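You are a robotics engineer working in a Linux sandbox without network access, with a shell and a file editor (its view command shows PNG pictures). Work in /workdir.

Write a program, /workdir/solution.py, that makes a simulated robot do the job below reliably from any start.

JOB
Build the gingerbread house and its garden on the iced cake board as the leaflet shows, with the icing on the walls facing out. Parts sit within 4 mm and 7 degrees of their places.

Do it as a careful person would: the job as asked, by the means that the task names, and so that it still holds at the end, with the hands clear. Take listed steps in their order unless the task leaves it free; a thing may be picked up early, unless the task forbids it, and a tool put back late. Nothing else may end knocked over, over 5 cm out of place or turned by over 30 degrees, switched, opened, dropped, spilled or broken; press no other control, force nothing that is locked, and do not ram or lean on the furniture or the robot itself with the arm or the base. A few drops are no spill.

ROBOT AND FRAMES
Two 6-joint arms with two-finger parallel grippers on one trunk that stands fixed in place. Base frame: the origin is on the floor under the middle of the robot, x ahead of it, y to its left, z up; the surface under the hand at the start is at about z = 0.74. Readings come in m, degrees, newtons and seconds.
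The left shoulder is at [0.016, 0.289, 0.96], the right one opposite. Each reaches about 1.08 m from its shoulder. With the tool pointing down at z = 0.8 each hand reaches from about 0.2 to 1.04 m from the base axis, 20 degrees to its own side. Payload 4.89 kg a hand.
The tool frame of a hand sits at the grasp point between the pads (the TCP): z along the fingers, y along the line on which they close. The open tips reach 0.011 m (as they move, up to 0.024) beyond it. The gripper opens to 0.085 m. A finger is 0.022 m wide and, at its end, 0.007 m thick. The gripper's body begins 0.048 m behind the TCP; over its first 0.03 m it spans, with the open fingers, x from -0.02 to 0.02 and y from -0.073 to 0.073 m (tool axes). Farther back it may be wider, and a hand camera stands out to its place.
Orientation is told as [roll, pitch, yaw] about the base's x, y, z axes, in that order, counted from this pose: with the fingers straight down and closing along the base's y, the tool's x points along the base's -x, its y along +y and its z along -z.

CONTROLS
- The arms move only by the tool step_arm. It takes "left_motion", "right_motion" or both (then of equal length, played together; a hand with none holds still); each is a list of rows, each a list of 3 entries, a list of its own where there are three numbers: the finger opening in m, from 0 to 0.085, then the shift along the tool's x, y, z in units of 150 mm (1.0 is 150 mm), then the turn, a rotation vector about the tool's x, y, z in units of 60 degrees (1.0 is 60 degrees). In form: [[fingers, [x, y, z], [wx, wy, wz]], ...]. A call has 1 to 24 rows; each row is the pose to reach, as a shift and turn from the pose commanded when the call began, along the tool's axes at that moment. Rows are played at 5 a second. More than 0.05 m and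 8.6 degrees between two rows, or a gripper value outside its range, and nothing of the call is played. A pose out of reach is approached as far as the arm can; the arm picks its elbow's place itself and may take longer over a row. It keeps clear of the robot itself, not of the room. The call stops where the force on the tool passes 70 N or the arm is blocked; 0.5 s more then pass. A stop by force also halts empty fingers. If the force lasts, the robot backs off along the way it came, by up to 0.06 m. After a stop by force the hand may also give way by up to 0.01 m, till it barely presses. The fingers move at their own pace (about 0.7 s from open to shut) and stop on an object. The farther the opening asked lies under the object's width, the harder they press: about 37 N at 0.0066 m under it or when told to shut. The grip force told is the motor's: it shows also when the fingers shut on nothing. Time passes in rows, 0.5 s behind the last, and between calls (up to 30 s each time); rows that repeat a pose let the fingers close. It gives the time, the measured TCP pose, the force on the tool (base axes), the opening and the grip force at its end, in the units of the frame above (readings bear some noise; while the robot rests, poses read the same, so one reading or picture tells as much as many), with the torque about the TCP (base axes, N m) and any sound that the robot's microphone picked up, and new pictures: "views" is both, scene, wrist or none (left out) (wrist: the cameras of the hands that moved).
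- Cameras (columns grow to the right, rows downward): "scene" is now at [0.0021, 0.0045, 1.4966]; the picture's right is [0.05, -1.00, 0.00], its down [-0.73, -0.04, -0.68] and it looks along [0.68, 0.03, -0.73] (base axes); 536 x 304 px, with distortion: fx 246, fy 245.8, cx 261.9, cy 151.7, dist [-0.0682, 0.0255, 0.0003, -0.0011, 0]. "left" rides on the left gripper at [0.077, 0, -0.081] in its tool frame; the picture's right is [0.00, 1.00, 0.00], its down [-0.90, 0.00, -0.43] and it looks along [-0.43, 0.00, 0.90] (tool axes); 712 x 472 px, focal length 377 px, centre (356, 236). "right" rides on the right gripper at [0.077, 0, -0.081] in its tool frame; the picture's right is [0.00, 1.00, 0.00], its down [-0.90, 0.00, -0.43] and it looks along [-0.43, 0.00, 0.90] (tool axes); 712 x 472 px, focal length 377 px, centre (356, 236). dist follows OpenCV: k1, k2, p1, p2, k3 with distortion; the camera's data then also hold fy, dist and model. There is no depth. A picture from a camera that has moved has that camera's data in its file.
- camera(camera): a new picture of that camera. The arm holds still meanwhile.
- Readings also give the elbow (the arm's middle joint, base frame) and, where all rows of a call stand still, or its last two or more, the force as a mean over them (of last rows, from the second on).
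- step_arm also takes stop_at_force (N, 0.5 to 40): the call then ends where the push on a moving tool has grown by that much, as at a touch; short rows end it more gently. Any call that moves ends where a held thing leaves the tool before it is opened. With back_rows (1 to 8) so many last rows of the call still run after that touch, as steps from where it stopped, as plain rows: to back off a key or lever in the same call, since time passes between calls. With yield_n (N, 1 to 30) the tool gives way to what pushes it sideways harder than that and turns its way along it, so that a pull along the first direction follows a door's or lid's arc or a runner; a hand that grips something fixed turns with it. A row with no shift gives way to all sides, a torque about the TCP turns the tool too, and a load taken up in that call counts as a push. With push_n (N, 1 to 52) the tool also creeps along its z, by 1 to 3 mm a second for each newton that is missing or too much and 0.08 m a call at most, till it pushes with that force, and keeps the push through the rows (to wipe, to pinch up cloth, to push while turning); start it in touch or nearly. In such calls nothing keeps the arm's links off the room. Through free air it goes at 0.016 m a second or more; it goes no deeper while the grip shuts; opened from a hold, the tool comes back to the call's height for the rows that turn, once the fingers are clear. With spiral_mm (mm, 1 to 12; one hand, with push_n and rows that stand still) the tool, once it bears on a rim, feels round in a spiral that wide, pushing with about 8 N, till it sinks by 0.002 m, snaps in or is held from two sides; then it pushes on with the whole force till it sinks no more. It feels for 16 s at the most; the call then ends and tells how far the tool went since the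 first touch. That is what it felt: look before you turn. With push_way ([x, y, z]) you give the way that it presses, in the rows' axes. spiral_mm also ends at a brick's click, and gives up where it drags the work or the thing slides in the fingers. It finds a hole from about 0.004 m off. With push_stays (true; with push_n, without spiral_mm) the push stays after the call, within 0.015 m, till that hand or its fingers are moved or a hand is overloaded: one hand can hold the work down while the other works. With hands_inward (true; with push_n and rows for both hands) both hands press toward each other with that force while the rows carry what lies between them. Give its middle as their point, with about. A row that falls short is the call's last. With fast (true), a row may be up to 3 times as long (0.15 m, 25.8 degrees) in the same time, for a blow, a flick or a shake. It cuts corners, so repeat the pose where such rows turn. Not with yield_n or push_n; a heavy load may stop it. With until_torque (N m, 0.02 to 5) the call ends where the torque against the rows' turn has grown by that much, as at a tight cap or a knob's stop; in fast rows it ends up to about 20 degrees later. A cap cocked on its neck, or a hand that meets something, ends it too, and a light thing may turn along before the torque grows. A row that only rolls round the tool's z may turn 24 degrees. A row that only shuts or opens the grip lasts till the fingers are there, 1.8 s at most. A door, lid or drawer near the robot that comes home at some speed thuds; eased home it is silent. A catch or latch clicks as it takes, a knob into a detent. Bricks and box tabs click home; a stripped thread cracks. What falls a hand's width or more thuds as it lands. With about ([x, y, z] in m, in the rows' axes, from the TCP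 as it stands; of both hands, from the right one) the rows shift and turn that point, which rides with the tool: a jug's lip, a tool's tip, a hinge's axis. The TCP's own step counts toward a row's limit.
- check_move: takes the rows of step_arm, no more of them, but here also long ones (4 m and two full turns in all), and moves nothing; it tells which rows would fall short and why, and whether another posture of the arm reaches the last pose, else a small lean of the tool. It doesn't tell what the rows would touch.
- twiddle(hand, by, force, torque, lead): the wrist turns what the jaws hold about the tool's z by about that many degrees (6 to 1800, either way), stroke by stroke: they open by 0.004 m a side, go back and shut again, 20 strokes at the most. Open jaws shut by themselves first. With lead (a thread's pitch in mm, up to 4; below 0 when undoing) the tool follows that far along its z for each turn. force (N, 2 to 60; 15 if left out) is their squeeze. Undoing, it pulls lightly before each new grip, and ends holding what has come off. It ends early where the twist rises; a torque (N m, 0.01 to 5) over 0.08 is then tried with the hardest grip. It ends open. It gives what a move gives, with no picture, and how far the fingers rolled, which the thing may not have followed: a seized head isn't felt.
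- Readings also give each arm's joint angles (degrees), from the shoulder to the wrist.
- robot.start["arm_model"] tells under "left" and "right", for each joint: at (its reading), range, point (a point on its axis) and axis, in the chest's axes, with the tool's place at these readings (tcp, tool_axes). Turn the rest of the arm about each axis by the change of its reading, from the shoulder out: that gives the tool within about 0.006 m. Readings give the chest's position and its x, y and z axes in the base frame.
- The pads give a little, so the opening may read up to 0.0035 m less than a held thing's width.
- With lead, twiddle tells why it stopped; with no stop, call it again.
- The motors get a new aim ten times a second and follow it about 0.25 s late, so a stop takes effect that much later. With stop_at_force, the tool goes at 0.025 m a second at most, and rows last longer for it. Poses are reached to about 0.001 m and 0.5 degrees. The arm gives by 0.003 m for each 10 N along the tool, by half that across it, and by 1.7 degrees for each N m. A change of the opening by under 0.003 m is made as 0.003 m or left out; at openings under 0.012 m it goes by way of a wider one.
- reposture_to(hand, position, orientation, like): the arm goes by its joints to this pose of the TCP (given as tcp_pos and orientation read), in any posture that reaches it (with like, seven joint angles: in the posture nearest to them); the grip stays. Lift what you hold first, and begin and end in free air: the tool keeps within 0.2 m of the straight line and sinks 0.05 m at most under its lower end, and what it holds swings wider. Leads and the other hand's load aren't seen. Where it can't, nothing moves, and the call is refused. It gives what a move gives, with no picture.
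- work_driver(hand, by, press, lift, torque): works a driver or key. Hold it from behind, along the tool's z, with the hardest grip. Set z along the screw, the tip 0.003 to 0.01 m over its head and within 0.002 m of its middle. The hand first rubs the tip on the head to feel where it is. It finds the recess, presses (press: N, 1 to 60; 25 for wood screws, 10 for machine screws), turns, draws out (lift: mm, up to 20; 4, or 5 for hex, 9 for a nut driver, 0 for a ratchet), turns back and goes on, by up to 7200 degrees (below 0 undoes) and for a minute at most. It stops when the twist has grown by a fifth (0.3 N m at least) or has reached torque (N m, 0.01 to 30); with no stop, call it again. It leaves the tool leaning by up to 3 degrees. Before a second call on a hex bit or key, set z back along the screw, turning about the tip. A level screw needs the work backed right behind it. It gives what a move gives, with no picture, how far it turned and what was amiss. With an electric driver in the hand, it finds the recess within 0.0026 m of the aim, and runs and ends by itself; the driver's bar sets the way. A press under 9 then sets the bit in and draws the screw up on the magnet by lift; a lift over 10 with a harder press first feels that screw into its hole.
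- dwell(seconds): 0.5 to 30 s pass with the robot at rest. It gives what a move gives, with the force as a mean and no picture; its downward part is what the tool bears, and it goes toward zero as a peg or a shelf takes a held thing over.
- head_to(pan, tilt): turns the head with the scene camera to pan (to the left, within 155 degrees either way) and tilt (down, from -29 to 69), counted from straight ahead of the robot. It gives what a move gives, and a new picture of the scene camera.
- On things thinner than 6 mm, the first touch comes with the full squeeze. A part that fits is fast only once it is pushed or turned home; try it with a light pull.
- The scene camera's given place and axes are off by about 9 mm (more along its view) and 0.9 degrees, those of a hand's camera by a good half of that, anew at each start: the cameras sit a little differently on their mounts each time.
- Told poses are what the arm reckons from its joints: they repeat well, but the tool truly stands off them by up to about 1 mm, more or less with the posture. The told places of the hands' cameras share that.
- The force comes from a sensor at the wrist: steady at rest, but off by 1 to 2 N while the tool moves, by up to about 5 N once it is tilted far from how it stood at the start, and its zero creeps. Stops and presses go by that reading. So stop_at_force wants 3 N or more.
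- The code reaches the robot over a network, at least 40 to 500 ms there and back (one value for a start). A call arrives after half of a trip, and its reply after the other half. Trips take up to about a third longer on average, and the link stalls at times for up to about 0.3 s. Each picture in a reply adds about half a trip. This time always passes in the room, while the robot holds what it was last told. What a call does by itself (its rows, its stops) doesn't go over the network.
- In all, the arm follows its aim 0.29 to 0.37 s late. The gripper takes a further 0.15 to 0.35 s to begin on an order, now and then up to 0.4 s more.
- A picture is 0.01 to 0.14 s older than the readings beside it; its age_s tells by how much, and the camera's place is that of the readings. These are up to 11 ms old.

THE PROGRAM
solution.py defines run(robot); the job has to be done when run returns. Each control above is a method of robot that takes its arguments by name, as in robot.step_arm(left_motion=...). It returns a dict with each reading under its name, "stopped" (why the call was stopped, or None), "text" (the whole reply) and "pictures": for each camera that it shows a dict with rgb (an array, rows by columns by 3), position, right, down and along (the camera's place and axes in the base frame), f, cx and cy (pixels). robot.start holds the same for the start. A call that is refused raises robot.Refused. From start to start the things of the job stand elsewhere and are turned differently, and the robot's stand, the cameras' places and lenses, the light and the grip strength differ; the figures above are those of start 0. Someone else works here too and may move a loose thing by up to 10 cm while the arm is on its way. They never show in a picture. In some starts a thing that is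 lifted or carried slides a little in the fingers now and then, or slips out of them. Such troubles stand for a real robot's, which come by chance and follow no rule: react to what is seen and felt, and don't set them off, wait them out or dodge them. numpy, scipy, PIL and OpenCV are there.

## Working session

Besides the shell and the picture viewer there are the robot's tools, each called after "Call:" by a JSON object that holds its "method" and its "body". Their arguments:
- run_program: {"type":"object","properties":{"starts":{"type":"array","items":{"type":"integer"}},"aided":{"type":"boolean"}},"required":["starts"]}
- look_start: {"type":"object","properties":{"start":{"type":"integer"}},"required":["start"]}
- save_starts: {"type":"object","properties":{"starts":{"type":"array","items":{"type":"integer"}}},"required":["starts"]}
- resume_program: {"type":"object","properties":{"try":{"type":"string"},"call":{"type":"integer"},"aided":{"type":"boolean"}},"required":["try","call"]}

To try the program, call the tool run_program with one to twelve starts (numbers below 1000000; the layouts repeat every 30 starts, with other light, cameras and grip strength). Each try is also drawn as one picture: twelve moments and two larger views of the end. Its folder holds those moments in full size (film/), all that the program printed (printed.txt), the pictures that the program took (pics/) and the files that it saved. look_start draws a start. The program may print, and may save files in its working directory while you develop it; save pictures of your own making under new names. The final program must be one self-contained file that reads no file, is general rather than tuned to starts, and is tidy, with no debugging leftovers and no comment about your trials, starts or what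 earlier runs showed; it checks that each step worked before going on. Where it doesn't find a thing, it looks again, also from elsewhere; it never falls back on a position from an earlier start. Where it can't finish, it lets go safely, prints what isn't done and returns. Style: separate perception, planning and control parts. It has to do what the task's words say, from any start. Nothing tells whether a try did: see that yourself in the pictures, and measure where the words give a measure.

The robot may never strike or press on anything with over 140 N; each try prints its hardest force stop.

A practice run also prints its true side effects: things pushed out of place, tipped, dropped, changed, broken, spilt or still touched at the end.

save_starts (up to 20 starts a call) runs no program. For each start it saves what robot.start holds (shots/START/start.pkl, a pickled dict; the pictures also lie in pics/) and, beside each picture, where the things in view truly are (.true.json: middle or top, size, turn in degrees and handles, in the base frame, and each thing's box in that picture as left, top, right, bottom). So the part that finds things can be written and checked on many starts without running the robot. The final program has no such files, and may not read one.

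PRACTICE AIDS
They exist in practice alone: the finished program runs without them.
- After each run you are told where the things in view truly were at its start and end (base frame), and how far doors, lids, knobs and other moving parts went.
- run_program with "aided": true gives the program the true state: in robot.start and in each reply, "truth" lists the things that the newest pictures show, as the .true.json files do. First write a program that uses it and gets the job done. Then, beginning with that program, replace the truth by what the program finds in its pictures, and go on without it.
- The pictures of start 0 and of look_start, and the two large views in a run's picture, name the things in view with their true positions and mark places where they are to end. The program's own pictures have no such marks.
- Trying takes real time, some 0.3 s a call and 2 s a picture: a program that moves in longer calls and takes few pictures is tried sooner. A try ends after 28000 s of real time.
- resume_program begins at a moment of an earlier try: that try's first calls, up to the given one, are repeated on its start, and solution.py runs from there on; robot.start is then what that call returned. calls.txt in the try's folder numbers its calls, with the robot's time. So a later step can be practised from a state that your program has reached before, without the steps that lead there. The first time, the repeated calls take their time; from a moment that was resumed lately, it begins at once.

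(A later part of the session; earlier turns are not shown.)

```bash
cd /workdir && ls && ls src dev && wc -l src/* && cat src/10_geometry* src/20_kit*
```

```text
dev
old
pics
runs
shots
solution.py
src
start0
v
dev:
base.py
cal0.pkl
cal1.pkl
col1.pkl
col1.py
col2.py
col3.py
debug.py
ed.py
gbase.py
inhand.py
kit_tmp.py
lib.py
mk.sh
mock.py
mont.py
moved.py
ortho0.py
parts0.pkl
q.py
r2.py
r3.py
rect.py
sh.py
shapefit.py
show.py
shp.py
sum.py
t1.py
t2.py
t3.py
t4.py
t5.py
tr.py

src:
10_geometry.py
20_kit.py
30_vision.py
35_search.py
38_world.py
40_planning.py
50_control.py
60_job.py
  223 src/10_geometry.py
  229 src/20_kit.py
  310 src/30_vision.py
  192 src/35_search.py
   93 src/38_world.py
  304 src/40_planning.py
  124 src/50_control.py
  316 src/60_job.py
 1791 total
"""Builds the gingerbread house and its garden with two arms.

The kit is known as a set of solid models. The hand cameras are calibrated on the cake
board, and each part is found by fitting its outline to the pictures. One hand carries a
part to just over its place while the other looks on; the part is lined up by what both
cameras see, lowered under a force guard, and checked before and after it is let go.

Sections: geometry, the kit, perception, planning, control, the job.
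Poses are 4 x 4 matrices in metres; the kit's own measures are written in millimetres.
"""
import functools
import itertools
from dataclasses import dataclass, field

import cv2
import numpy as np
from scipy import ndimage
from scipy.spatial import ConvexHull, cKDTree
from scipy.spatial.distance import cdist
from scipy.spatial.transform import Rotation

MM = 0.001
X, Y, Z = np.eye(3)


# ======================================================================================
# Geometry
# ======================================================================================

def pose(position=(0, 0, 0), rotation=None):
    result = np.eye(4)
    result[:3, 3] = position
    if rotation is not None:
        result[:3, :3] = rotation
    return result


def shift(x=0.0, y=0.0, z=0.0):
    """A translation given in millimetres."""
    return pose(np.array([x, y, z]) * MM)


def spin(vector):
    return Rotation.from_rotvec(vector).as_matrix()


def turn(axis, degrees):
    return pose(rotation=spin(np.radians(degrees) * axis))


def inverse(frame):
    rotation = frame[:3, :3].T
    return pose(-rotation @ frame[:3, 3], rotation)


def squared(frame):
    """A pose with its axes made exactly square again."""
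    u, _, v = np.linalg.svd(frame[:3, :3])
    return pose(frame[:3, 3], u @ v)


def apply(frame, points):
    return points @ frame[:3, :3].T + frame[:3, 3]


def unit(vector):
    return vector / (np.linalg.norm(vector, axis=-1, keepdims=True) + 1e-12)


def turn_vector(rotation):
    return Rotation.from_matrix(rotation).as_rotvec()


def swing(a, b):
    """The shortest rotation that takes direction a to direction b."""
    axis = np.cross(a, b)
    angle = np.arctan2(np.linalg.norm(axis), a @ b)
    if np.linalg.norm(axis) < 1e-9:
        axis = np.cross(a, X if abs(a[0]) < 0.9 else Y)
    return spin(unit(axis) * angle)


def gap(a, b):
    """Distance (m) and angle (degrees) between two poses."""
    cosine = np.clip((np.trace(a[:3, :3].T @ b[:3, :3]) - 1) / 2, -1, 1)
    return np.linalg.norm(a[:3, 3] - b[:3, 3]), np.degrees(np.arccos(cosine))


def wrap(degrees):
    return (degrees + 180) % 360 - 180


def bearing(degrees):
    return np.array([np.cos(np.radians(degrees)), np.sin(np.radians(degrees)), 0.0])


def crossings(points, a, b):
    """For the even-odd rule: is each edge a-b crossed by a ray to the right of each point?"""
    u, v = np.ascontiguousarray(points.T, np.float32)
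    (u0, v0), (u1, v1) = (np.float32(ends[:, :2].T[..., None]) for ends in (a, b))
    return ((v0 > v) != (v1 > v)) & (u < u0 + (v - v0) * ((u1 - u0) / (v1 - v0 + 1e-12)))


class Solid:
    """A polyhedron of one colour. A face is a list of loops, anticlockwise from outside."""

    def __init__(self, vertices, faces, colour):
        self.vertices = np.asarray(vertices, float) * MM
        self.loops, self.colour = faces, colour
        edges = [(a, b, number) for number, loops in enumerate(faces) for loop in loops
                 for a, b in zip(loop, loop[1:] + loop[:1])]
        self.tail, self.head, self.face = np.array(edges).T
        owner = {(a, b): number for a, b, number in edges}
        self.neighbour = np.array([owner[b, a] for a, b, _ in edges])
        self.borders = np.float32(self.face == np.arange(len(faces))[:, None])
        spans = np.cross(self.vertices[self.tail], self.vertices[self.head]) / 2
        areas = self.borders @ spans
        self.normal, self.area = unit(areas), np.linalg.norm(areas, axis=1)
        self.anchor = self.vertices[self.tail[self.borders.argmax(1)]]

    def edge_samples(self, spacing):
        """Rows of point, direction, the normals on both sides and a weight."""
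        rows = []
        for edge in np.flatnonzero(self.tail < self.head):
            a, b = self.vertices[self.tail[edge]], self.vertices[self.head[edge]]
            length = np.linalg.norm(b - a)
            count = max(1, round(length / spacing))
            rest = [*(b - a) / length, *self.normal[self.face[edge]],
                    *self.normal[self.neighbour[edge]], length / count / spacing]
            rows += [[*(a + (b - a) * (k + 0.5) / count), *rest] for k in range(count)]
        return np.array(rows)

    def face_samples(self, spacing):
        """Rows of point, normal and area, spread over the surface."""
        rows = []
        for number, normal in enumerate(self.normal):
            axes, own = swing(Z, normal), self.face == number
            a, b = self.vertices[self.tail[own]] @ axes, self.vertices[self.head[own]] @ axes
            ticks = [np.linspace(low, high, 2 * max(1, round((high - low) / spacing)) + 1)[1::2]
                     for low, high in zip(a.min(0), a.max(0))]
            grid = np.stack(np.meshgrid(*ticks), -1).reshape(-1, 3)
            grid = grid[crossings(grid[:, :2], a, b).sum(0) % 2 == 1] @ axes.T
            rest = [*normal, self.area[number] / max(1, len(grid))]
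            rows.append(np.hstack([grid, np.tile(rest, (len(grid), 1))]))
        return np.vstack(rows)


def loft(layers, colour, frame=np.eye(4)):
    """A solid through layers (height, loops) whose loops match point for point."""
    vertices = np.array([(x, y, z) for z, loops in layers for loop in loops for x, y in loop])
    ends = np.cumsum([0] + [len(loop) for loop in layers[0][1]])
    rings, size = [list(range(a, b)) for a, b in zip(ends, ends[1:])], int(ends[-1])
    top = size * (len(layers) - 1)
    faces = [[ring[::-1] for ring in rings], [[i + top for i in ring] for ring in rings]]
    faces += [[[a + k, b + k, b + k + size, a + k + size]] for k in range(0, top, size)
              for ring in rings for a, b in zip(ring, ring[1:] + ring[:1])]
    return Solid(apply(frame, vertices * MM) / MM, faces, colour)


def prism(loops, low, high, colour, frame=np.eye(4)):
    return loft([(low, loops), (high, loops)], colour, frame)


def circle(radius, sides=20):
    return [radius * bearing(360 * k / sides)[:2] for k in range(sides)]


def rectangle(x0, x1, y0, y1):
    return [(x0, y0), (x1, y0), (x1, y1), (x0, y1)]


def lathe(profile, colour, frame=np.eye(4), sides=20):
    return loft([(z, [circle(radius, sides)]) for radius, z in profile], colour, frame)


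def block(low, high, colour):
    return prism([rectangle(low[0], high[0], low[1], high[1])], low[2], high[2], colour)


def thinned(points, spacing):
    """Indices of points that stand about so far apart."""
    return np.unique(np.round(points / spacing), axis=0, return_index=True)[1]


class Shape:
    """Solids that move together, with samples of their edges and surfaces."""

    def __init__(self, solids, bevel=0.25, spacing=3):
        self.solids, self.bevel = solids, bevel * MM
        edges = [solid.edge_samples(0.8 * spacing * MM) for solid in solids]
        self.edges = np.vstack(edges)
        self.edge_colour = np.repeat([s.colour for s in solids], [len(e) for e in edges])
        faces = [solid.face_samples(spacing * MM) for solid in solids]
        self.faces = np.vstack(faces)
        self.face_colour = np.repeat([s.colour for s in solids], [len(f) for f in faces])
        vertices = np.vstack([solid.vertices for solid in solids])
        self.corners = vertices[ConvexHull(vertices).vertices]
        self.middle = (vertices.min(0) + vertices.max(0)) / 2
        self.radius = np.linalg.norm(vertices - self.middle, axis=1).max()
        points = np.vstack([self.corners, self.edges[:, :3], self.faces[:, :3]])
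        self.cloud = points[thinned(points, spacing * MM)]

    def squashed(self, axis, share):
        """This shape, shorter by a share along an axis."""
        scale = (np.eye(3) - share * np.outer(axis, axis)) / MM
        return Shape([Solid(s.vertices @ scale, s.loops, s.colour) for s in self.solids])


@dataclass(eq=False)
class Body:
    shape: Shape
    pose: np.ndarray

    def cloud(self):
        return apply(self.pose, self.shape.cloud)

    def corners(self):
        return apply(self.pose, self.shape.corners)

    def middle(self):
        return apply(self.pose, self.shape.middle)


# ======================================================================================
# The hand, the kit, and the places that the leaflet gives the parts
# ======================================================================================

WHITE, BLACK, LAWN, STONE, GINGER, CHOCOLATE, AMBER, GREEN, RED, YELLOW = range(10)

FULLY_OPEN = 85     # finger openings are counted in millimetres
HOUSE_Y = 28        # the middle of the house on the board; the garden gate is toward -y
HALF_SPAN = 45      # from there to each wall
ROOF_SLOPE = 40
ROOF_APEX = 106
RIDGE_SEAT = 85
RIDGE_TOP = RIDGE_SEAT + 26
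BOARD_HEIGHT = 8    # this and the next two are heights over the table
TRAY_HEIGHT = 10
STAND_HEIGHT = 33
TABLE_Z = 0.74
UPRIGHT = turn(X, 90)


def tip_reach(opening):
    """How far the fingertips stand beyond the TCP."""
    return np.interp(opening, (25, 45, 65, 85), (24, 22, 18, 11))


@functools.lru_cache(maxsize=None)
def hand_boxes(opening):
    """The +y half of a hand as boxes in the tool frame: low corners and high corners."""
    y, tip = opening / 2, tip_reach(opening)
    knuckle = np.interp(opening, (0, 25, 45, 85), (68, 73, 74, 74))
    boxes = np.array([
        ((-11, y, tip - 38), (11, y + 7.5, tip)),                       # pad
        ((-8, y + 1, tip - 44), (8, y + 13, tip - 5)),                  # finger
        ((-19.5, y, tip - 62), (19.5, y + 15, tip - 36)),               # inner link
        ((-14, y, tip - 58), (14, min(y + 39, 74), tip - 42)),          # outer link, in steps
        ((-14, y, tip - 72), (14, min(y + 50, 74), tip - 58)),
        ((-14, 0, -96), (14, knuckle, tip - 72)),
        ((-20, -1, -102), (20, 42, -48)),                               # palm
        ((-38, -1, -190), (38, 38, -100)),                              # coupling
        ((-58, -1, -124), (-36, 20, -83)),                              # connector
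        ((36, -1, -130), (62, 12, -102)),                               # camera bracket
        ((58, -1, -122), (100, 22, -76))], np.float32)                  # camera
    return boxes[:, 0], boxes[:, 1]


@functools.lru_cache(maxsize=None)
def hand_shape(opening):
    boxes = list(zip(*hand_boxes(opening)))
    boxes += [((low[0], -high[1], low[2]), (high[0], -low[1], high[2])) for low, high in boxes]
    return Shape([block(low, high, BLACK) for low, high in boxes], 0, 12)


def mirrored(half):
    return half + [(-x, z) for x, z in reversed(half) if x > 0]


def biscuit(half_outline, colour, thickness=7, trim=()):
    """A standing biscuit: x along it, y through it, z up from its foot."""
    slab = prism([mirrored(half_outline)], -thickness / 2, thickness / 2, colour, UPRIGHT)
    return Shape([slab, *trim])


def on_slope(along, out):
    """The point of a gable that lies so far down its slope from the apex, and so far out."""
    cosine, sine, _ = bearing(ROOF_SLOPE)
    return along * cosine + out * sine, ROOF_APEX - along * sine + out * cosine


def gable_shape(with_door):
    doorway = [(7, 39), (13, 30), (13, 0)] * with_door
    arch = mirrored([(7, 39.6), (14, 30), (14, 2), (17.4, 2), (17.4, 32.5), (8.8, 43.4)])
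    trim = [prism([arch], 3.5, 4.6, WHITE, UPRIGHT)] * with_door
    slot = [(39.4, 0), (40.9, 2.5), (40.9, 31.4), (49.1, 31.4), (49.1, 2.5), (50.6, 0)]
    tab = [on_slope(*p) for p in ((57, 0), (57, 10), (55, 13), (45, 13), (43, 10), (43, 0))]
    notch = [(9.6, 98), (8.6, 96), (8.6, 90.2)]
    return biscuit(doorway + slot + [(62, 0), (62, 54)] + tab + notch, GINGER, trim=trim)


def rail(x, y, angle, length, width, height):
    """A ridge of icing; at angle 0 it runs along y."""
    half = [(width / 2, 0), (width / 2, height - 2.5), (width / 2 - 1.6, height)]
    frame = shift(x, y) @ turn(Z, angle) @ UPRIGHT
    return prism([mirrored(half)], -length / 2, length / 2, WHITE, frame)


def board_shape():
    """The cake board; z is counted from its lawn."""
    corners = [(125, 85), (-125, 85), (-125, -85), (125, -85)]
    lawn = [np.array(c) + 20 * bearing(90 * k + a)[:2]
            for k, c in enumerate(corners) for a in np.linspace(0, 90, 5)]
    solids = [prism([lawn], -0.2, 0, LAWN),
              lathe([(13, 0), (11, 9), (7, 16)], WHITE, shift(122, -70))]
    solids += [lathe([(6.6, 0), (6.5, 0.2)], STONE, shift(4 * (-1) ** k, -40 - 17 * k), 14)
               for k in range(4)]
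    for side, way in itertools.product((-1, 1), repeat=2):
        solids += [rail(side * HALF_SPAN + way * 6.7, HOUSE_Y, 0, 63.4, 5.2, 8.8),
                   rail(side * HALF_SPAN, HOUSE_Y + way * 65, 90, 11.2, 4, 9),
                   rail(side * 56, -82 + way * 6.7, 90, 51.3, 5.2, 6),
                   rail(side * 56 + way * 33, -82, 0, 11.2, 4.2, 6),
                   rail(side * 112 + way * 29, HOUSE_Y, 0, 11.2, 4.2, 7),
                   rail(side * 98, HOUSE_Y + way * 6.7, 90, 15.2, 5.2, 7),
                   rail(side * 126, HOUSE_Y + way * 6.7, 90, 15.2, 5.2, 7)]
    return Shape(solids, 0)


@dataclass(eq=False)
class Grip:
    frame: np.ndarray   # the tool's pose in the part's frame
    width: float        # of the part between the pads
    force: float        # newtons that it takes to hold the part well
    cost: float


def top_grips(width, force, floors, headings=(0, 180), spots=(0,), skew_cost=0):
    """Grips from above, upright or leaning, whose fingertips come down to one of the floors."""
    grips = []
    for floor, heading, spot, lean in itertools.product(floors, headings, spots,
                                                        (0, 14, -14, 27, -27, 40, -40)):
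        cosine, sine, _ = bearing(abs(lean))
        frame = (shift(spot, 0, floor + 10 * cosine + 11 * sine) @ turn(Z, heading)
                 @ turn(Y, 180 + lean) @ shift(z=10 - tip_reach(width)))
        cost = ((lean / 11) ** 2 + abs(spot) / 10 + abs(floor - floors[0]) / 3
                    + skew_cost * abs(bearing(heading)[1]))
        grips.append(Grip(frame, width, force, cost))
    return grips


@dataclass(eq=False)
class Kind:
    name: str
    shape: Shape
    grips: list
    turns: tuple                    # turns about z that leave it as it is
    entry: float                    # how far short of its seat it first meets something
    holder: Shape = None            # what holds it on its tray
    height: float = TRAY_HEIGHT     # of its origin there
    icing: tuple = ()               # patches: side (y), range of |x|, range of z, whether iced
    give: float = 0                 # the share by which a grip presses it together

    @property
    def colour(self):
        return self.shape.solids[0].colour


def make_kinds():
    def rails(length):
        return Shape([rail(0, y, 90, length, 5.2, 8) for y in (-6.7, 6.7)], 0)

    def stand(top):
        return Shape([lathe([(14, top - 23), (14, top)], WHITE, sides=8)], 0)

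    half, full = (0, 180), tuple(range(0, 360, 30))
    pin = lathe([(0.6, -10), (1.8, -7), (1.8, 0)], BLACK, sides=10)
    dome = [(8.6, 0), (8.4, 10), (7.2, 14), (4.6, 17), (1.5, 18)]
    boughs = [(26, 0), (26, 9), (17.5, 26), (21.5, 26), (13, 44), (16.3, 44)]
    holes = [rectangle(x - 4.8, x + 4.8, -8.3, 8.3)[::-1] for x in (-HALF_SPAN, HALF_SPAN)]
    roof = Shape([prism([rectangle(-68, 68, -48.9, 36.1), *holes], 0, 6, GINGER),
                  lathe([(11.2, 6), (11.2, 17), (8, 22)], RED)])
    wall = biscuit([(62, 0), (62, 62), (50.8, 62), (49.2, 59.5), (49.2, 30.6), (40.8, 30.6),
                    (40.8, 59.5), (39.2, 62)], GINGER)
    ridge = biscuit([(40.6, 0), (40.6, 4.5), (49.4, 4.5), (49.4, 0), (66, 0), (66, 26)],
                    CHOCOLATE, 16)
    tall = biscuit([(4.2, 30.5), (4.2, 2.5), (5.8, 0), *boughs, (0.5, 78)], GREEN)
    low = biscuit([*boughs, (8.7, 60), (5.8, 60), (4.2, 57.5), (4.2, 29.5)], GREEN)
    fence = biscuit([(30, 0), (30, 29), (24, 36), (18, 29), (12, 36), (6, 29), (0, 36)], GINGER)
    lollipop = Shape([lathe([(16, -4), (16, 4)], GINGER, shift(z=66) @ UPRIGHT, 28),
                      lathe([(0.8, 0), (2.1, 3), (2.1, 50)], WHITE, sides=10)])
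    chimney = Shape([lathe([(9, 0), (9, 30)], AMBER), pin,
                     lathe([(10.5, 30), (10.5, 33), (7.5, 36)], WHITE)])
    panes, middle, plain = ((22, 36), (19, 37)), ((0, 15), (25, 56)), ((18, 36), (15, 58))
    kinds = [
        Kind("roof panel", roof, top_grips(22, 2.2, (8,), full, skew_cost=4), (0,), 13,
             give=0.022),
        Kind("window gable", gable_shape(False), top_grips(7, 2, (70,)), half, 62, rails(72),
             icing=tuple((y, *p, p is middle) for y in (-1, 1) for p in (middle, plain))),
        Kind("door gable", gable_shape(True), top_grips(7, 2, (70,)), (0,), 62, rails(72),
             icing=((-1, *panes, True), (1, (0, 15), (44, 58), False))),
        Kind("side wall", wall, top_grips(7, 2, (43,)), (0,), 9, rails(72),
             icing=((-1, (7, 29), (16, 42), True), (1, *plain, False))),
        Kind("ridge bar", ridge, top_grips(16, 2, (7,)), half, 12),
        Kind("tall tree half", tall, top_grips(7, 1.6, (62, 60, 58)), half, 60, rails(40)),
        Kind("low tree half", low, top_grips(7, 1.6, (36, 42)), half, 7, rails(40)),
        Kind("fence", fence, top_grips(60, 1.6, (12, 15), (90, 270))
             + top_grips(7, 1.6, (19,), spots=(18, -18)), half, 6, rails(40)),
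        Kind("lollipop", lollipop, top_grips(32, 1.3, (57,), (90, 270)), half, 16, stand(20), 13),
        Kind("chimney", chimney, top_grips(21, 1.4, (20,), full), full, 10, stand(0), STAND_HEIGHT)]
    kinds += [Kind(name + " gumdrop", Shape([lathe(dome, colour), pin]),
                   top_grips(17, 1.3, (2.5,), full), full, 10, stand(0), STAND_HEIGHT)
              for name, colour in (("green", GREEN), ("yellow", YELLOW), ("red", RED))]
    return {kind.name: kind for kind in kinds}


# The slots of the kit's two racks: what stands in each, and where.
RACKS = (
    (("side wall", 0, -85), ("side wall", 0, -35), ("door gable", 0, 25), ("window gable", 0, 85)),
    (("low tree half", -42.5, -25), ("low tree half", 42.5, -25), ("fence", 127.5, -25),
     ("tall tree half", -42.5, 25), ("tall tree half", 42.5, 25), ("fence", 127.5, 25),
     ("yellow gumdrop", -57.5, -90), ("chimney", -7.5, -90), ("green gumdrop", 42.5, -90),
     ("red gumdrop", 92.5, -90), ("lollipop", 142.5, -90)))


@dataclass(eq=False)
class Place:
    kind: Kind
    pose: np.ndarray                            # on the board
    supports: list = field(default_factory=list)  # the places whose parts carry this one


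def make_places(kinds):
    """The places in the order of the leaflet's steps."""
    def at(name, x, y, z=0, heading=0, supports=(), tilt=0):
        frame = shift(x, y, z) @ turn(Z, heading) @ turn(X, tilt)
        return Place(kinds[name], frame, list(supports))

    sides, (roof_x, roof_z) = (-1, 1), on_slope(50, 0)
    walls = [at("side wall", s * HALF_SPAN, HOUSE_Y, 0, s * 90) for s in sides]
    gables = [at("window gable", 0, HOUSE_Y + HALF_SPAN, 0, 180, walls),
              at("door gable", 0, HOUSE_Y - HALF_SPAN, 0, 0, walls)]
    ridge = at("ridge bar", 0, HOUSE_Y, RIDGE_SEAT, 90, gables)
    roofs = [at("roof panel", s * roof_x, HOUSE_Y, roof_z, s * 90, gables, ROOF_SLOPE)
             for s in sides]
    sweets = [at(name, 0, HOUSE_Y + y, RIDGE_TOP, 0, [ridge]) for name, y in
              (("chimney", 48), ("green gumdrop", 16), ("yellow gumdrop", -16), ("red gumdrop", -48))]
    lows = [at("low tree half", s * 112, HOUSE_Y) for s in sides]
    talls = [at("tall tree half", s * 112, HOUSE_Y, 0, 90, [low]) for s, low in zip(sides, lows)]
    garden = [at("fence", s * 56, -82) for s in sides] + [at("lollipop", 122, -70)]
    return [*walls, *gables, ridge, *roofs, *sweets, *lows, *talls, *garden]
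```

```bash
cd /workdir && cat src/50_control* src/60_job*
```

```text
# ======================================================================================
# Control
# ======================================================================================

class Trouble(Exception):
    """A step didn't work out."""


def steps(start, goal, speed):
    """The rows of a straight move at so many millimetres a second."""
    distance, angle = gap(start, goal)
    count = int(max(5 * distance / MM / speed, angle / 3)) + 1
    twist = turn_vector(start[:3, :3].T @ goal[:3, :3])
    return [pose(start[:3, 3] + share * (goal - start)[:3, 3], start[:3, :3] @ spin(share * twist))
            for share in np.arange(1, count + 1) / count]


class Arm:
    """One arm with its gripper and camera."""

    def __init__(self, robot, side):
        start = robot.start
        self.robot, self.side = robot, side
        self.outward = 1 if side == "left" else -1
        chest = pose(start["chest position"], np.array(start["chest axes"]).T)
        self.kinematics = Kinematics(start["arm_model"][side], chest)
        self.offset = np.eye(4)     # from the told pose to the one that the camera bears out
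        self.load = self.hold = None
        self.read(start)
        self.opening = min(FULLY_OPEN, round(self.width))
        self.lens = self.picture or robot.camera(camera=side)["pictures"][side]
        self.mount = Body(None, inverse(self.pose) @ camera_pose(self.lens))
        self.neutral = neutral_colour(self.lens)

    def read(self, reply):
        angles = Rotation.from_euler("xyz", reply[self.side + "_orientation"], degrees=True)
        self.told = pose(reply[self.side + "_tcp_pos"], angles.as_matrix() * (-1, 1, -1))
        self.width = reply[self.side + "_opening"] / MM
        self.squeeze = reply[self.side + "_gripper_force"]
        self.picture = (reply.get("pictures") or {}).get(self.side)
        if self.load:
            self.load.pose = self.pose @ self.hold

    @property
    def pose(self):
        return self.told @ self.offset

    def stance(self):
        return Stance(self.kinematics, self.pose, round(self.width))

    def hand(self):
        return Body(hand_shape(round(self.width)), self.pose)

    def play(self, frames, guard=None, look=False):
        """Moves through poses, one a row. True unless a touch of guard newtons ended it."""
        frames = list(frames) + list(frames[-1:]) * (2 if look else 1)
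        origin = self.pose
        while frames:
            batch, frames = frames[:21], frames[21:]
            moves = [inverse(origin) @ frame for frame in batch]
            rows = [[self.opening * MM, (move[:3, 3] / 0.15).tolist(),
                     (np.degrees(turn_vector(move[:3, :3])) / 60).tolist()] for move in moves]
            options = {self.side + "_motion": rows}
            if guard:
                options["stop_at_force"] = guard
            if look and not frames:
                options["views"] = "wrist"
            reply = self.robot.step_arm(**options)
            self.read(reply)
            stopped = reply["stopped"] or ""
            if "left the tool" in stopped:
                if self.load:
                    name, self.load = self.load.kind.name, None
                    raise Trouble(f"the {name} slipped out of the fingers")
                stopped = ""
            if stopped and guard:
                self.picture = None
                return False
            distance, angle = gap(self.pose, batch[-1])
            if stopped or distance > 8 * MM or angle > 3:
                raise Trouble(f"the {self.side} arm didn't get through: {stopped}")
            origin = batch[-1]
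        return True

    def follow(self, corners, opening=None, look=False):
        """Travels through free air."""
        self.opening = opening or self.opening
        frames = []
        for a, b in zip([self.pose, *corners], corners):
            frames += frames[-1:] + sweep(self.kinematics, a, b, 36 if self.load else 47)
        self.play(frames or [self.pose], look=look)

    def glide(self, goal, speed, guard=None, look=False):
        """A short straight move at so many millimetres a second."""
        return self.play(steps(self.pose, goal, speed), guard, look)

    def settle(self, goal, speed, guard):
        """Glides to a pose and takes up what the arm falls short of it."""
        for _ in range(3):
            if not self.glide(goal, speed, guard):
                return False
            distance, angle = gap(self.pose, goal)
            if distance < 0.5 * MM and angle < 0.4:
                break
        return True

    def fingers(self, opening):
        self.opening = opening
        self.play([self.pose])

    def pinch(self, grip):
        """Shuts just enough, as the parts are brittle. True if the part is then held."""
        ask = grip.width - (0.65 if grip.width < 10 else 1.15)
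        for attempt in range(8):
            if attempt:
                self.fingers(min(FULLY_OPEN, grip.width + 7 + 0.37 * attempt))
            self.fingers(ask)
            if self.squeeze > grip.force * (1 - 0.07 * attempt):
                return abs(self.width - grip.width) < 2.5
            if self.width < grip.width - 1.3 and self.squeeze < 0.4:
                break
        return False


# ======================================================================================
# The job
# ======================================================================================

class Builder:
    def __init__(self, robot):
        self.robot = robot
        self.world = World()
        self.arms = [Arm(robot, "left"), Arm(robot, "right")]
        self.headroom = 125     # over the table, till all that stands on it has been found

    def other(self, arm):
        return self.arms[arm is self.arms[0]]

    # ---- moving and looking ----------------------------------------------------------

    def room(self, arm, stances=(), extra=()):
        return Room(self.world, arm.kinematics, [self.other(arm).stance(), *stances],
                    [arm.load], self.headroom, extra)

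    def try_travel(self, arm, goals, opening=None, look=False):
        """Takes an arm to the first of the goals to which there is a free way."""
        room = self.room(arm)
        load = load_cloud(arm.load.shape, arm.hold) if arm.load else None
        openings = round(arm.width), round(opening or arm.width)
        for goal in goals:
            if arm.kinematics.reaches(goal) and room.clearance(goal, openings[1], load) > 0:
                corners = route(room, arm.pose, goal, openings, load)
                if corners is not None:
                    arm.offset = np.eye(4)
                    arm.follow(corners, opening, look)
                    return True
        return False

    def travel(self, arm, goals, opening=None, look=False):
        if not self.try_travel(arm, goals, opening, look):
            self.park(self.other(arm))
            if not self.try_travel(arm, goals, opening, look):
                raise Trouble(f"the {arm.side} arm has no free way")

    def park(self, arm):
        """Takes an arm up and to its own side, clear of the board."""
        goals = []
        for back, out, up in itertools.product((0.12, 0.2), (0.4, 0.3), (0.26, 0.33)):
            place = self.world.board.pose[:3, 3] + (-back, arm.outward * out, up)
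            place[0] = max(place[0], 0.42)
            goals.append(arm.kinematics.tool(place, -Z, np.clip(arm.kinematics.roll(arm.pose), -90, 90)))
        return self.try_travel(arm, goals)

    def view(self, arm):
        picture = arm.picture or self.robot.camera(camera=arm.side)["pictures"][arm.side]
        arm.picture = None
        return View(picture, arm.pose @ arm.mount.pose, arm.neutral, [a.hand() for a in self.arms])

    def look_around(self, arm, target, angles):
        """Views of a point from about these (azimuth, elevation, distance), as far as they can be had."""
        views = []
        for azimuth, elevation, distance in angles:
            goals = [looking_at(target, azimuth * share, elevation + steeper, distance + farther)
                     @ inverse(arm.mount.pose) for share, steeper, farther
                     in itertools.product((1, 0.7, 0.4), (0, -12, 12, -24), (0, 0.05))]
            room = self.room(arm)
            goals = [goal for goal in goals if room.clearance(goal, FULLY_OPEN) > 12]
            if self.try_travel(arm, goals, FULLY_OPEN, look=True):
                views.append(self.view(arm))
        return views

    # ---- finding the kit -------------------------------------------------------------

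    def find_board(self):
        """A first, rough place for the board, from the head's camera."""
        world, picture = self.world, self.robot.start["pictures"]["scene"]
        for pan, tilt in ((0, 48), (30, 50), (-30, 50), (0, 65), (0, 48)):
            view = View(picture, camera_pose(picture), neutral_colour(picture),
                        [arm.hand() for arm in self.arms])
            world.board.pose = board_candidate([view], world.board.shape, (0.65, 0), 0.6,
                                               TABLE_Z + BOARD_HEIGHT * MM)
            if world.board.pose is not None:
                return
            for arm in self.arms:
                aside = (0.5, 0.45 * arm.outward, TABLE_Z + 0.35)
                arm.follow([arm.kinematics.tool(np.array(aside), -Z, 0)])
            picture = self.robot.head_to(pan=pan, tilt=tilt)["pictures"]["scene"]
        raise Trouble("the cake board is nowhere to be seen")

    def adjust(self, seen, bodies, freedoms, reaches, millimetres):
        """Fits bodies to the views of both hands, and with them how each camera sits."""
        views = sum(seen.values(), [])
        mounts = [Freedom(millimetres, millimetres / 8, (arm.mount.pose, [arm.mount]),
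                          *((view.pose, [view]) for view in own)) for arm, own in seen.items()]
        postures = [own_freedom(view, 0.4, 0.06) for view in views]
        fit(views, bodies, self.world.scene(), freedoms + mounts + postures, reaches)

    def calibrate(self, arm, seen):
        """Looks at the board from several sides to learn its place and the camera's."""
        board, side = self.world.board, arm.outward
        for distance in (0.3, 0.36):
            angles = [(25 * side, 46, distance), (-35 * side, 75, distance),
                      (-60 * side, 42, distance + 0.03), (-115 * side, 50, distance)]
            views = self.look_around(arm, board.pose[:3, 3], angles)
            starts = [board.pose]
            if not seen:
                found = board_candidate(views, board.shape, board.pose[:2, 3], 0.3, board.pose[2, 3])
                starts = [(board.pose if found is None else found) @ turn(Z, a) for a in (0, 180)]
            things = [board, arm.mount, *views]
            before, results = [thing.pose for thing in things[1:]], []
            for start in starts:
                for thing, frame in zip(things, [start, *before]):
                    thing.pose = frame
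                spread = ((1, 1, 0.3), (0.01, 0.01, 0.3)) if seen else ((15, 15, 0.6), (0.01, 0.01, 4))
                for reaches in ((24, 24, 14, 8), (14, 8, 4, 2)):
                    self.adjust({arm: views}, [board], [own_freedom(board, *spread)], reaches, 6)
                results.append((agreement(views, board, [board]), [thing.pose for thing in things]))
            score, frames = max(results, key=lambda result: result[0])
            for thing, frame in zip(things, frames):
                thing.pose = frame
            if score > 0.72 and len(views) > 2:
                seen[arm] = views
                return
            arm.mount.pose = before[0]
        raise Trouble(f"the {arm.side} camera can't make out the board")

    def search(self, carvings):
        """Adds to the stock the lacking parts that these carvings show."""
        world, carvings = self.world, [carving for carving in carvings if carving.views]
        for rack in RACKS:
            slots = [(world.kinds[name], x, y) for name, x, y in rack]
            if not any(holder.shape is slots[0][0].holder for holder in world.holders):
                parts, holders = find_rack(carvings, slots, world.table_z)
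                world.stock += parts
                world.holders += holders
        for kind in world.kinds.values():
            if world.lacking(kind) > 0:
                for part in find_parts(carvings, kind, world.lacking(kind), world.scene(), world.table_z):
                    world.stock.append(part)
                    world.holders += holder_of(part)

    def look_beside_board(self, arm, ahead=0.0, out=0.33, twist=0):
        centre = self.world.board.pose[:3, 3] + (ahead, arm.outward * out, 0.02)
        angles = [((azimuth + twist) * arm.outward, elevation, 0.36)
                  for azimuth, elevation in ((-65, 55), (-15, 72), (10, 48), (55, 55))]
        return Carving(self.look_around(arm, centre, angles), centre, 0.26)

    def survey(self):
        world, seen = self.world, {}
        self.find_board()
        self.park(self.arms[1])
        for round_ in ((0, 0.33, 0), (-0.1, 0.38, 20), (0.08, 0.28, -20)):
            carvings = []
            for arm in self.arms:
                if arm not in seen:
                    self.calibrate(arm, seen)
                carvings.append(self.look_beside_board(arm, *round_))
                seen[arm] = seen[arm] + carvings[-1].views
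            self.search(carvings)
            if not any(world.lacking(kind) for kind in world.kinds.values()):
                break
        freedoms = [level_freedom(part.middle(), [part], (2, 2, 0.5), 2) for part in world.stock]
        freedoms.append(own_freedom(world.board, (1, 1, 0.3), (0.02, 0.02, 0.3)))
        self.adjust(seen, [world.board, *world.stock], freedoms, (3, 2), 1.5)
        self.headroom = TRAY_HEIGHT

    # ---- measuring on the board ------------------------------------------------------

    def measure(self, arms, loose=(), play=0.5):
        """Looks with these hands and brings the site, the hands and their loads up to date."""
        world, seen = self.world, {arm: self.view(arm) for arm in arms}
        views, scene, site = list(seen.values()), world.scene(), world.site()
        loads = [arm.load for arm in arms if arm.load]

        def freedoms():
            return [Freedom((1, 1, 0.05), (0.01, 0.01, 0.4), (world.board.pose, site)),
                    *(Freedom(0.7, 0.12, (view.pose, [view] + [arm.load] * bool(arm.load)))
                      for arm, view in seen.items())]

        shared = freedoms()
        fit(views, site, scene, shared, (6, 3))
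        for arm in arms:
            if arm.load:
                find_in_hand(views, arm, scene)
                shared.append(hold_freedom(arm.pose, arm.width, arm.load, 0.25))
        shared += [level_freedom(part.middle(), [part], play, 1.5 * play) for part in loose]
        fit(views, site + loads, scene, shared, (6, 3, 2) if play > 1 else (3, 2))
        for arm, view in seen.items():
            arm.offset = inverse(arm.told) @ view.pose @ inverse(arm.mount.pose)
            if arm.load:
                arm.hold = inverse(arm.pose) @ arm.load.pose
        return views

    # ---- one part --------------------------------------------------------------------

    def post_watcher(self, plan):
        """Brings the other hand to where its camera will see the part go in."""
        arm, watcher, kind = plan.arm, self.other(plan.arm), plan.part.kind
        seat = self.world.seat(plan.place) @ turn(Z, plan.turn)
        ghost = Body(kind.shape, seat @ shift(z=kind.entry + HOVER))
        put, hover = seat @ plan.grip.frame, ghost.pose @ plan.grip.frame
        away = put @ shift(z=-stand_off(kind.shape, plan.grip))
        stances = [Stance(arm.kinematics, frame, wide(plan.grip))
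                   for frame in (put, away, shift(z=30) @ hover)]
        goals = viewpoints(self.room(watcher, stances, [ghost]), watcher, self.world.scene(),
                           plan, [ghost.pose, seat])
        return self.try_travel(watcher, goals[:4], FULLY_OPEN)

    def fetch(self, plan):
        """Looks at the part once more from just over it, grips it and lifts it."""
        arm, part, grip = plan.arm, plan.part, plan.grip
        back = shift(z=-stand_off(part.shape, grip))
        self.travel(arm, [part.pose @ grip.frame @ back], wide(grip))
        plan.watched = self.post_watcher(plan)
        if not plan.watched:
            self.park(self.other(arm))
        view, scene = self.view(arm), self.world.scene()
        fit([view], [part], scene, [level_freedom(part.middle(), [part], (2, 2, 0.4), (0.5, 0.5, 2))],
            (8, 4, 3, 2))
        if agreement([view], part, scene) * coverage([view], part, scene) < 0.3:
            raise Trouble(f"the {part.kind.name} isn't where it was")
        goal = part.pose @ grip.frame
        if not (arm.glide(goal @ shift(z=-4), 25, 5) and arm.settle(goal, 15, 5) and arm.pinch(grip)):
            arm.fingers(wide(grip))
            arm.glide(arm.pose @ back, 40)
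            raise Trouble(f"the fingers got no hold of the {part.kind.name}")
        arm.load, arm.hold = part, between_pads(inverse(arm.pose) @ part.pose, grip)
        if part.kind.give:
            part.shape = part.kind.shape.squashed(arm.hold[1, :3], part.kind.give)
        start = arm.pose
        arm.play([shift(z=height) @ start for height in (1.5, 4, 8, 13, 19, 26, 33, 40)])

    def put_in(self, plan):
        """Carries the part over its place, lines it up and lowers it till it sits."""
        world, arm, part, place = self.world, plan.arm, plan.part, plan.place
        kind, supports = part.kind, [world.built[support] for support in place.supports]
        hover = world.seat(place) @ turn(Z, plan.turn) @ shift(z=kind.entry + HOVER)
        self.travel(arm, [hover @ inverse(arm.hold)], look=True)
        plan.watched = plan.watched or self.post_watcher(plan)

        def seat():
            return nearest_turn(kind, world.seat(place), part.pose)

        def tool(height, aside=(0, 0)):
            return seat() @ shift(*aside, height) @ inverse(arm.hold)

        def short_of_seat():
            foot = kind.shape.corners * (len(kind.turns) <= 2)
            return (apply(inverse(seat()) @ part.pose, foot) - foot)[:, 2].max() / MM

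        for aside in ((0, 0), (0, 0), (1, 0), (-1, 0), (0, 1), (0, -1)):
            self.measure(self.arms, supports)
            if gap(arm.pose, tool(kind.entry + HOVER))[1] > 3:
                arm.glide(tool(kind.entry + HOVER), 25, 4, look=True)
                self.measure(self.arms, supports)
            if arm.settle(tool(kind.entry + 3, aside), 20, 4):
                near, home = tool(2, aside), tool(-0.3, aside)
                arm.play(steps(arm.pose, near, 12) + steps(near, home, 5), 3.5, look=True)
            self.measure(self.arms, supports)
            if short_of_seat() < 1.6:
                return
            arm.glide(tool(kind.entry + 6), 20, look=True)
        raise Trouble(f"the {kind.name} doesn't go into its place")

    def let_go(self, plan):
        world, arm, part = self.world, plan.arm, plan.part
        arm.load, part.shape = None, part.kind.shape
        arm.fingers(wide(plan.grip) - 4)
        world.stock.remove(part)
        world.built[plan.place] = part
        arm.glide(arm.pose @ shift(z=-stand_off(part.shape, plan.grip)), 50, look=True)
        views = self.measure(self.arms, [part], play=2)
        distance, angle = world.misfit(plan.place, part)
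        if distance > 3.3 or angle > 6 or coverage(views, part, world.scene()) < 0.6:
            print(f"The {part.kind.name} sits {distance:.1f} mm and {angle:.0f} degrees off.")

    def fill(self, place):
        world = self.world
        for _ in range(3):
            parts = [part for part in world.stock if part.kind is place.kind]
            plan = choose_plan(world, self.arms, place, parts)
            if not plan:
                raise Trouble(f"no hand can take a {place.kind.name} to its place")
            try:
                self.fetch(plan)
                self.put_in(plan)
                self.let_go(plan)
                return
            except Trouble as trouble:
                print(f"Trouble: {trouble}.")
                if plan.arm.load:
                    raise
                centre = plan.part.middle() * (1, 1, 0) + (world.table_z + 0.03) * Z
                self.headroom = 125
                plan.arm.fingers(FULLY_OPEN)
                plan.arm.glide(shift(z=max(1, 150 - (plan.arm.pose[2, 3] - world.table_z) / MM + 30)) @ plan.arm.pose, 100)
                self.park(self.other(plan.arm))
                angles = [(azimuth * plan.arm.outward, elevation, 0.33)
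                          for azimuth, elevation in ((-65, 55), (-15, 72), (10, 48), (55, 55))]
                carving = Carving(self.look_around(plan.arm, centre, angles), centre, 0.26)
                world.stock.remove(plan.part)
                self.search([carving])
                self.headroom = TRAY_HEIGHT

    def build(self):
        self.survey()
        for place in self.world.places:
            if all(support in self.world.built for support in place.supports):
                try:
                    self.fill(place)
                except Trouble as trouble:
                    print(f"Trouble: {trouble}.")
                    if any(arm.load for arm in self.arms):
                        return
        for arm in self.arms:
            self.park(arm)


def run(robot):
    Builder(robot).build()
```

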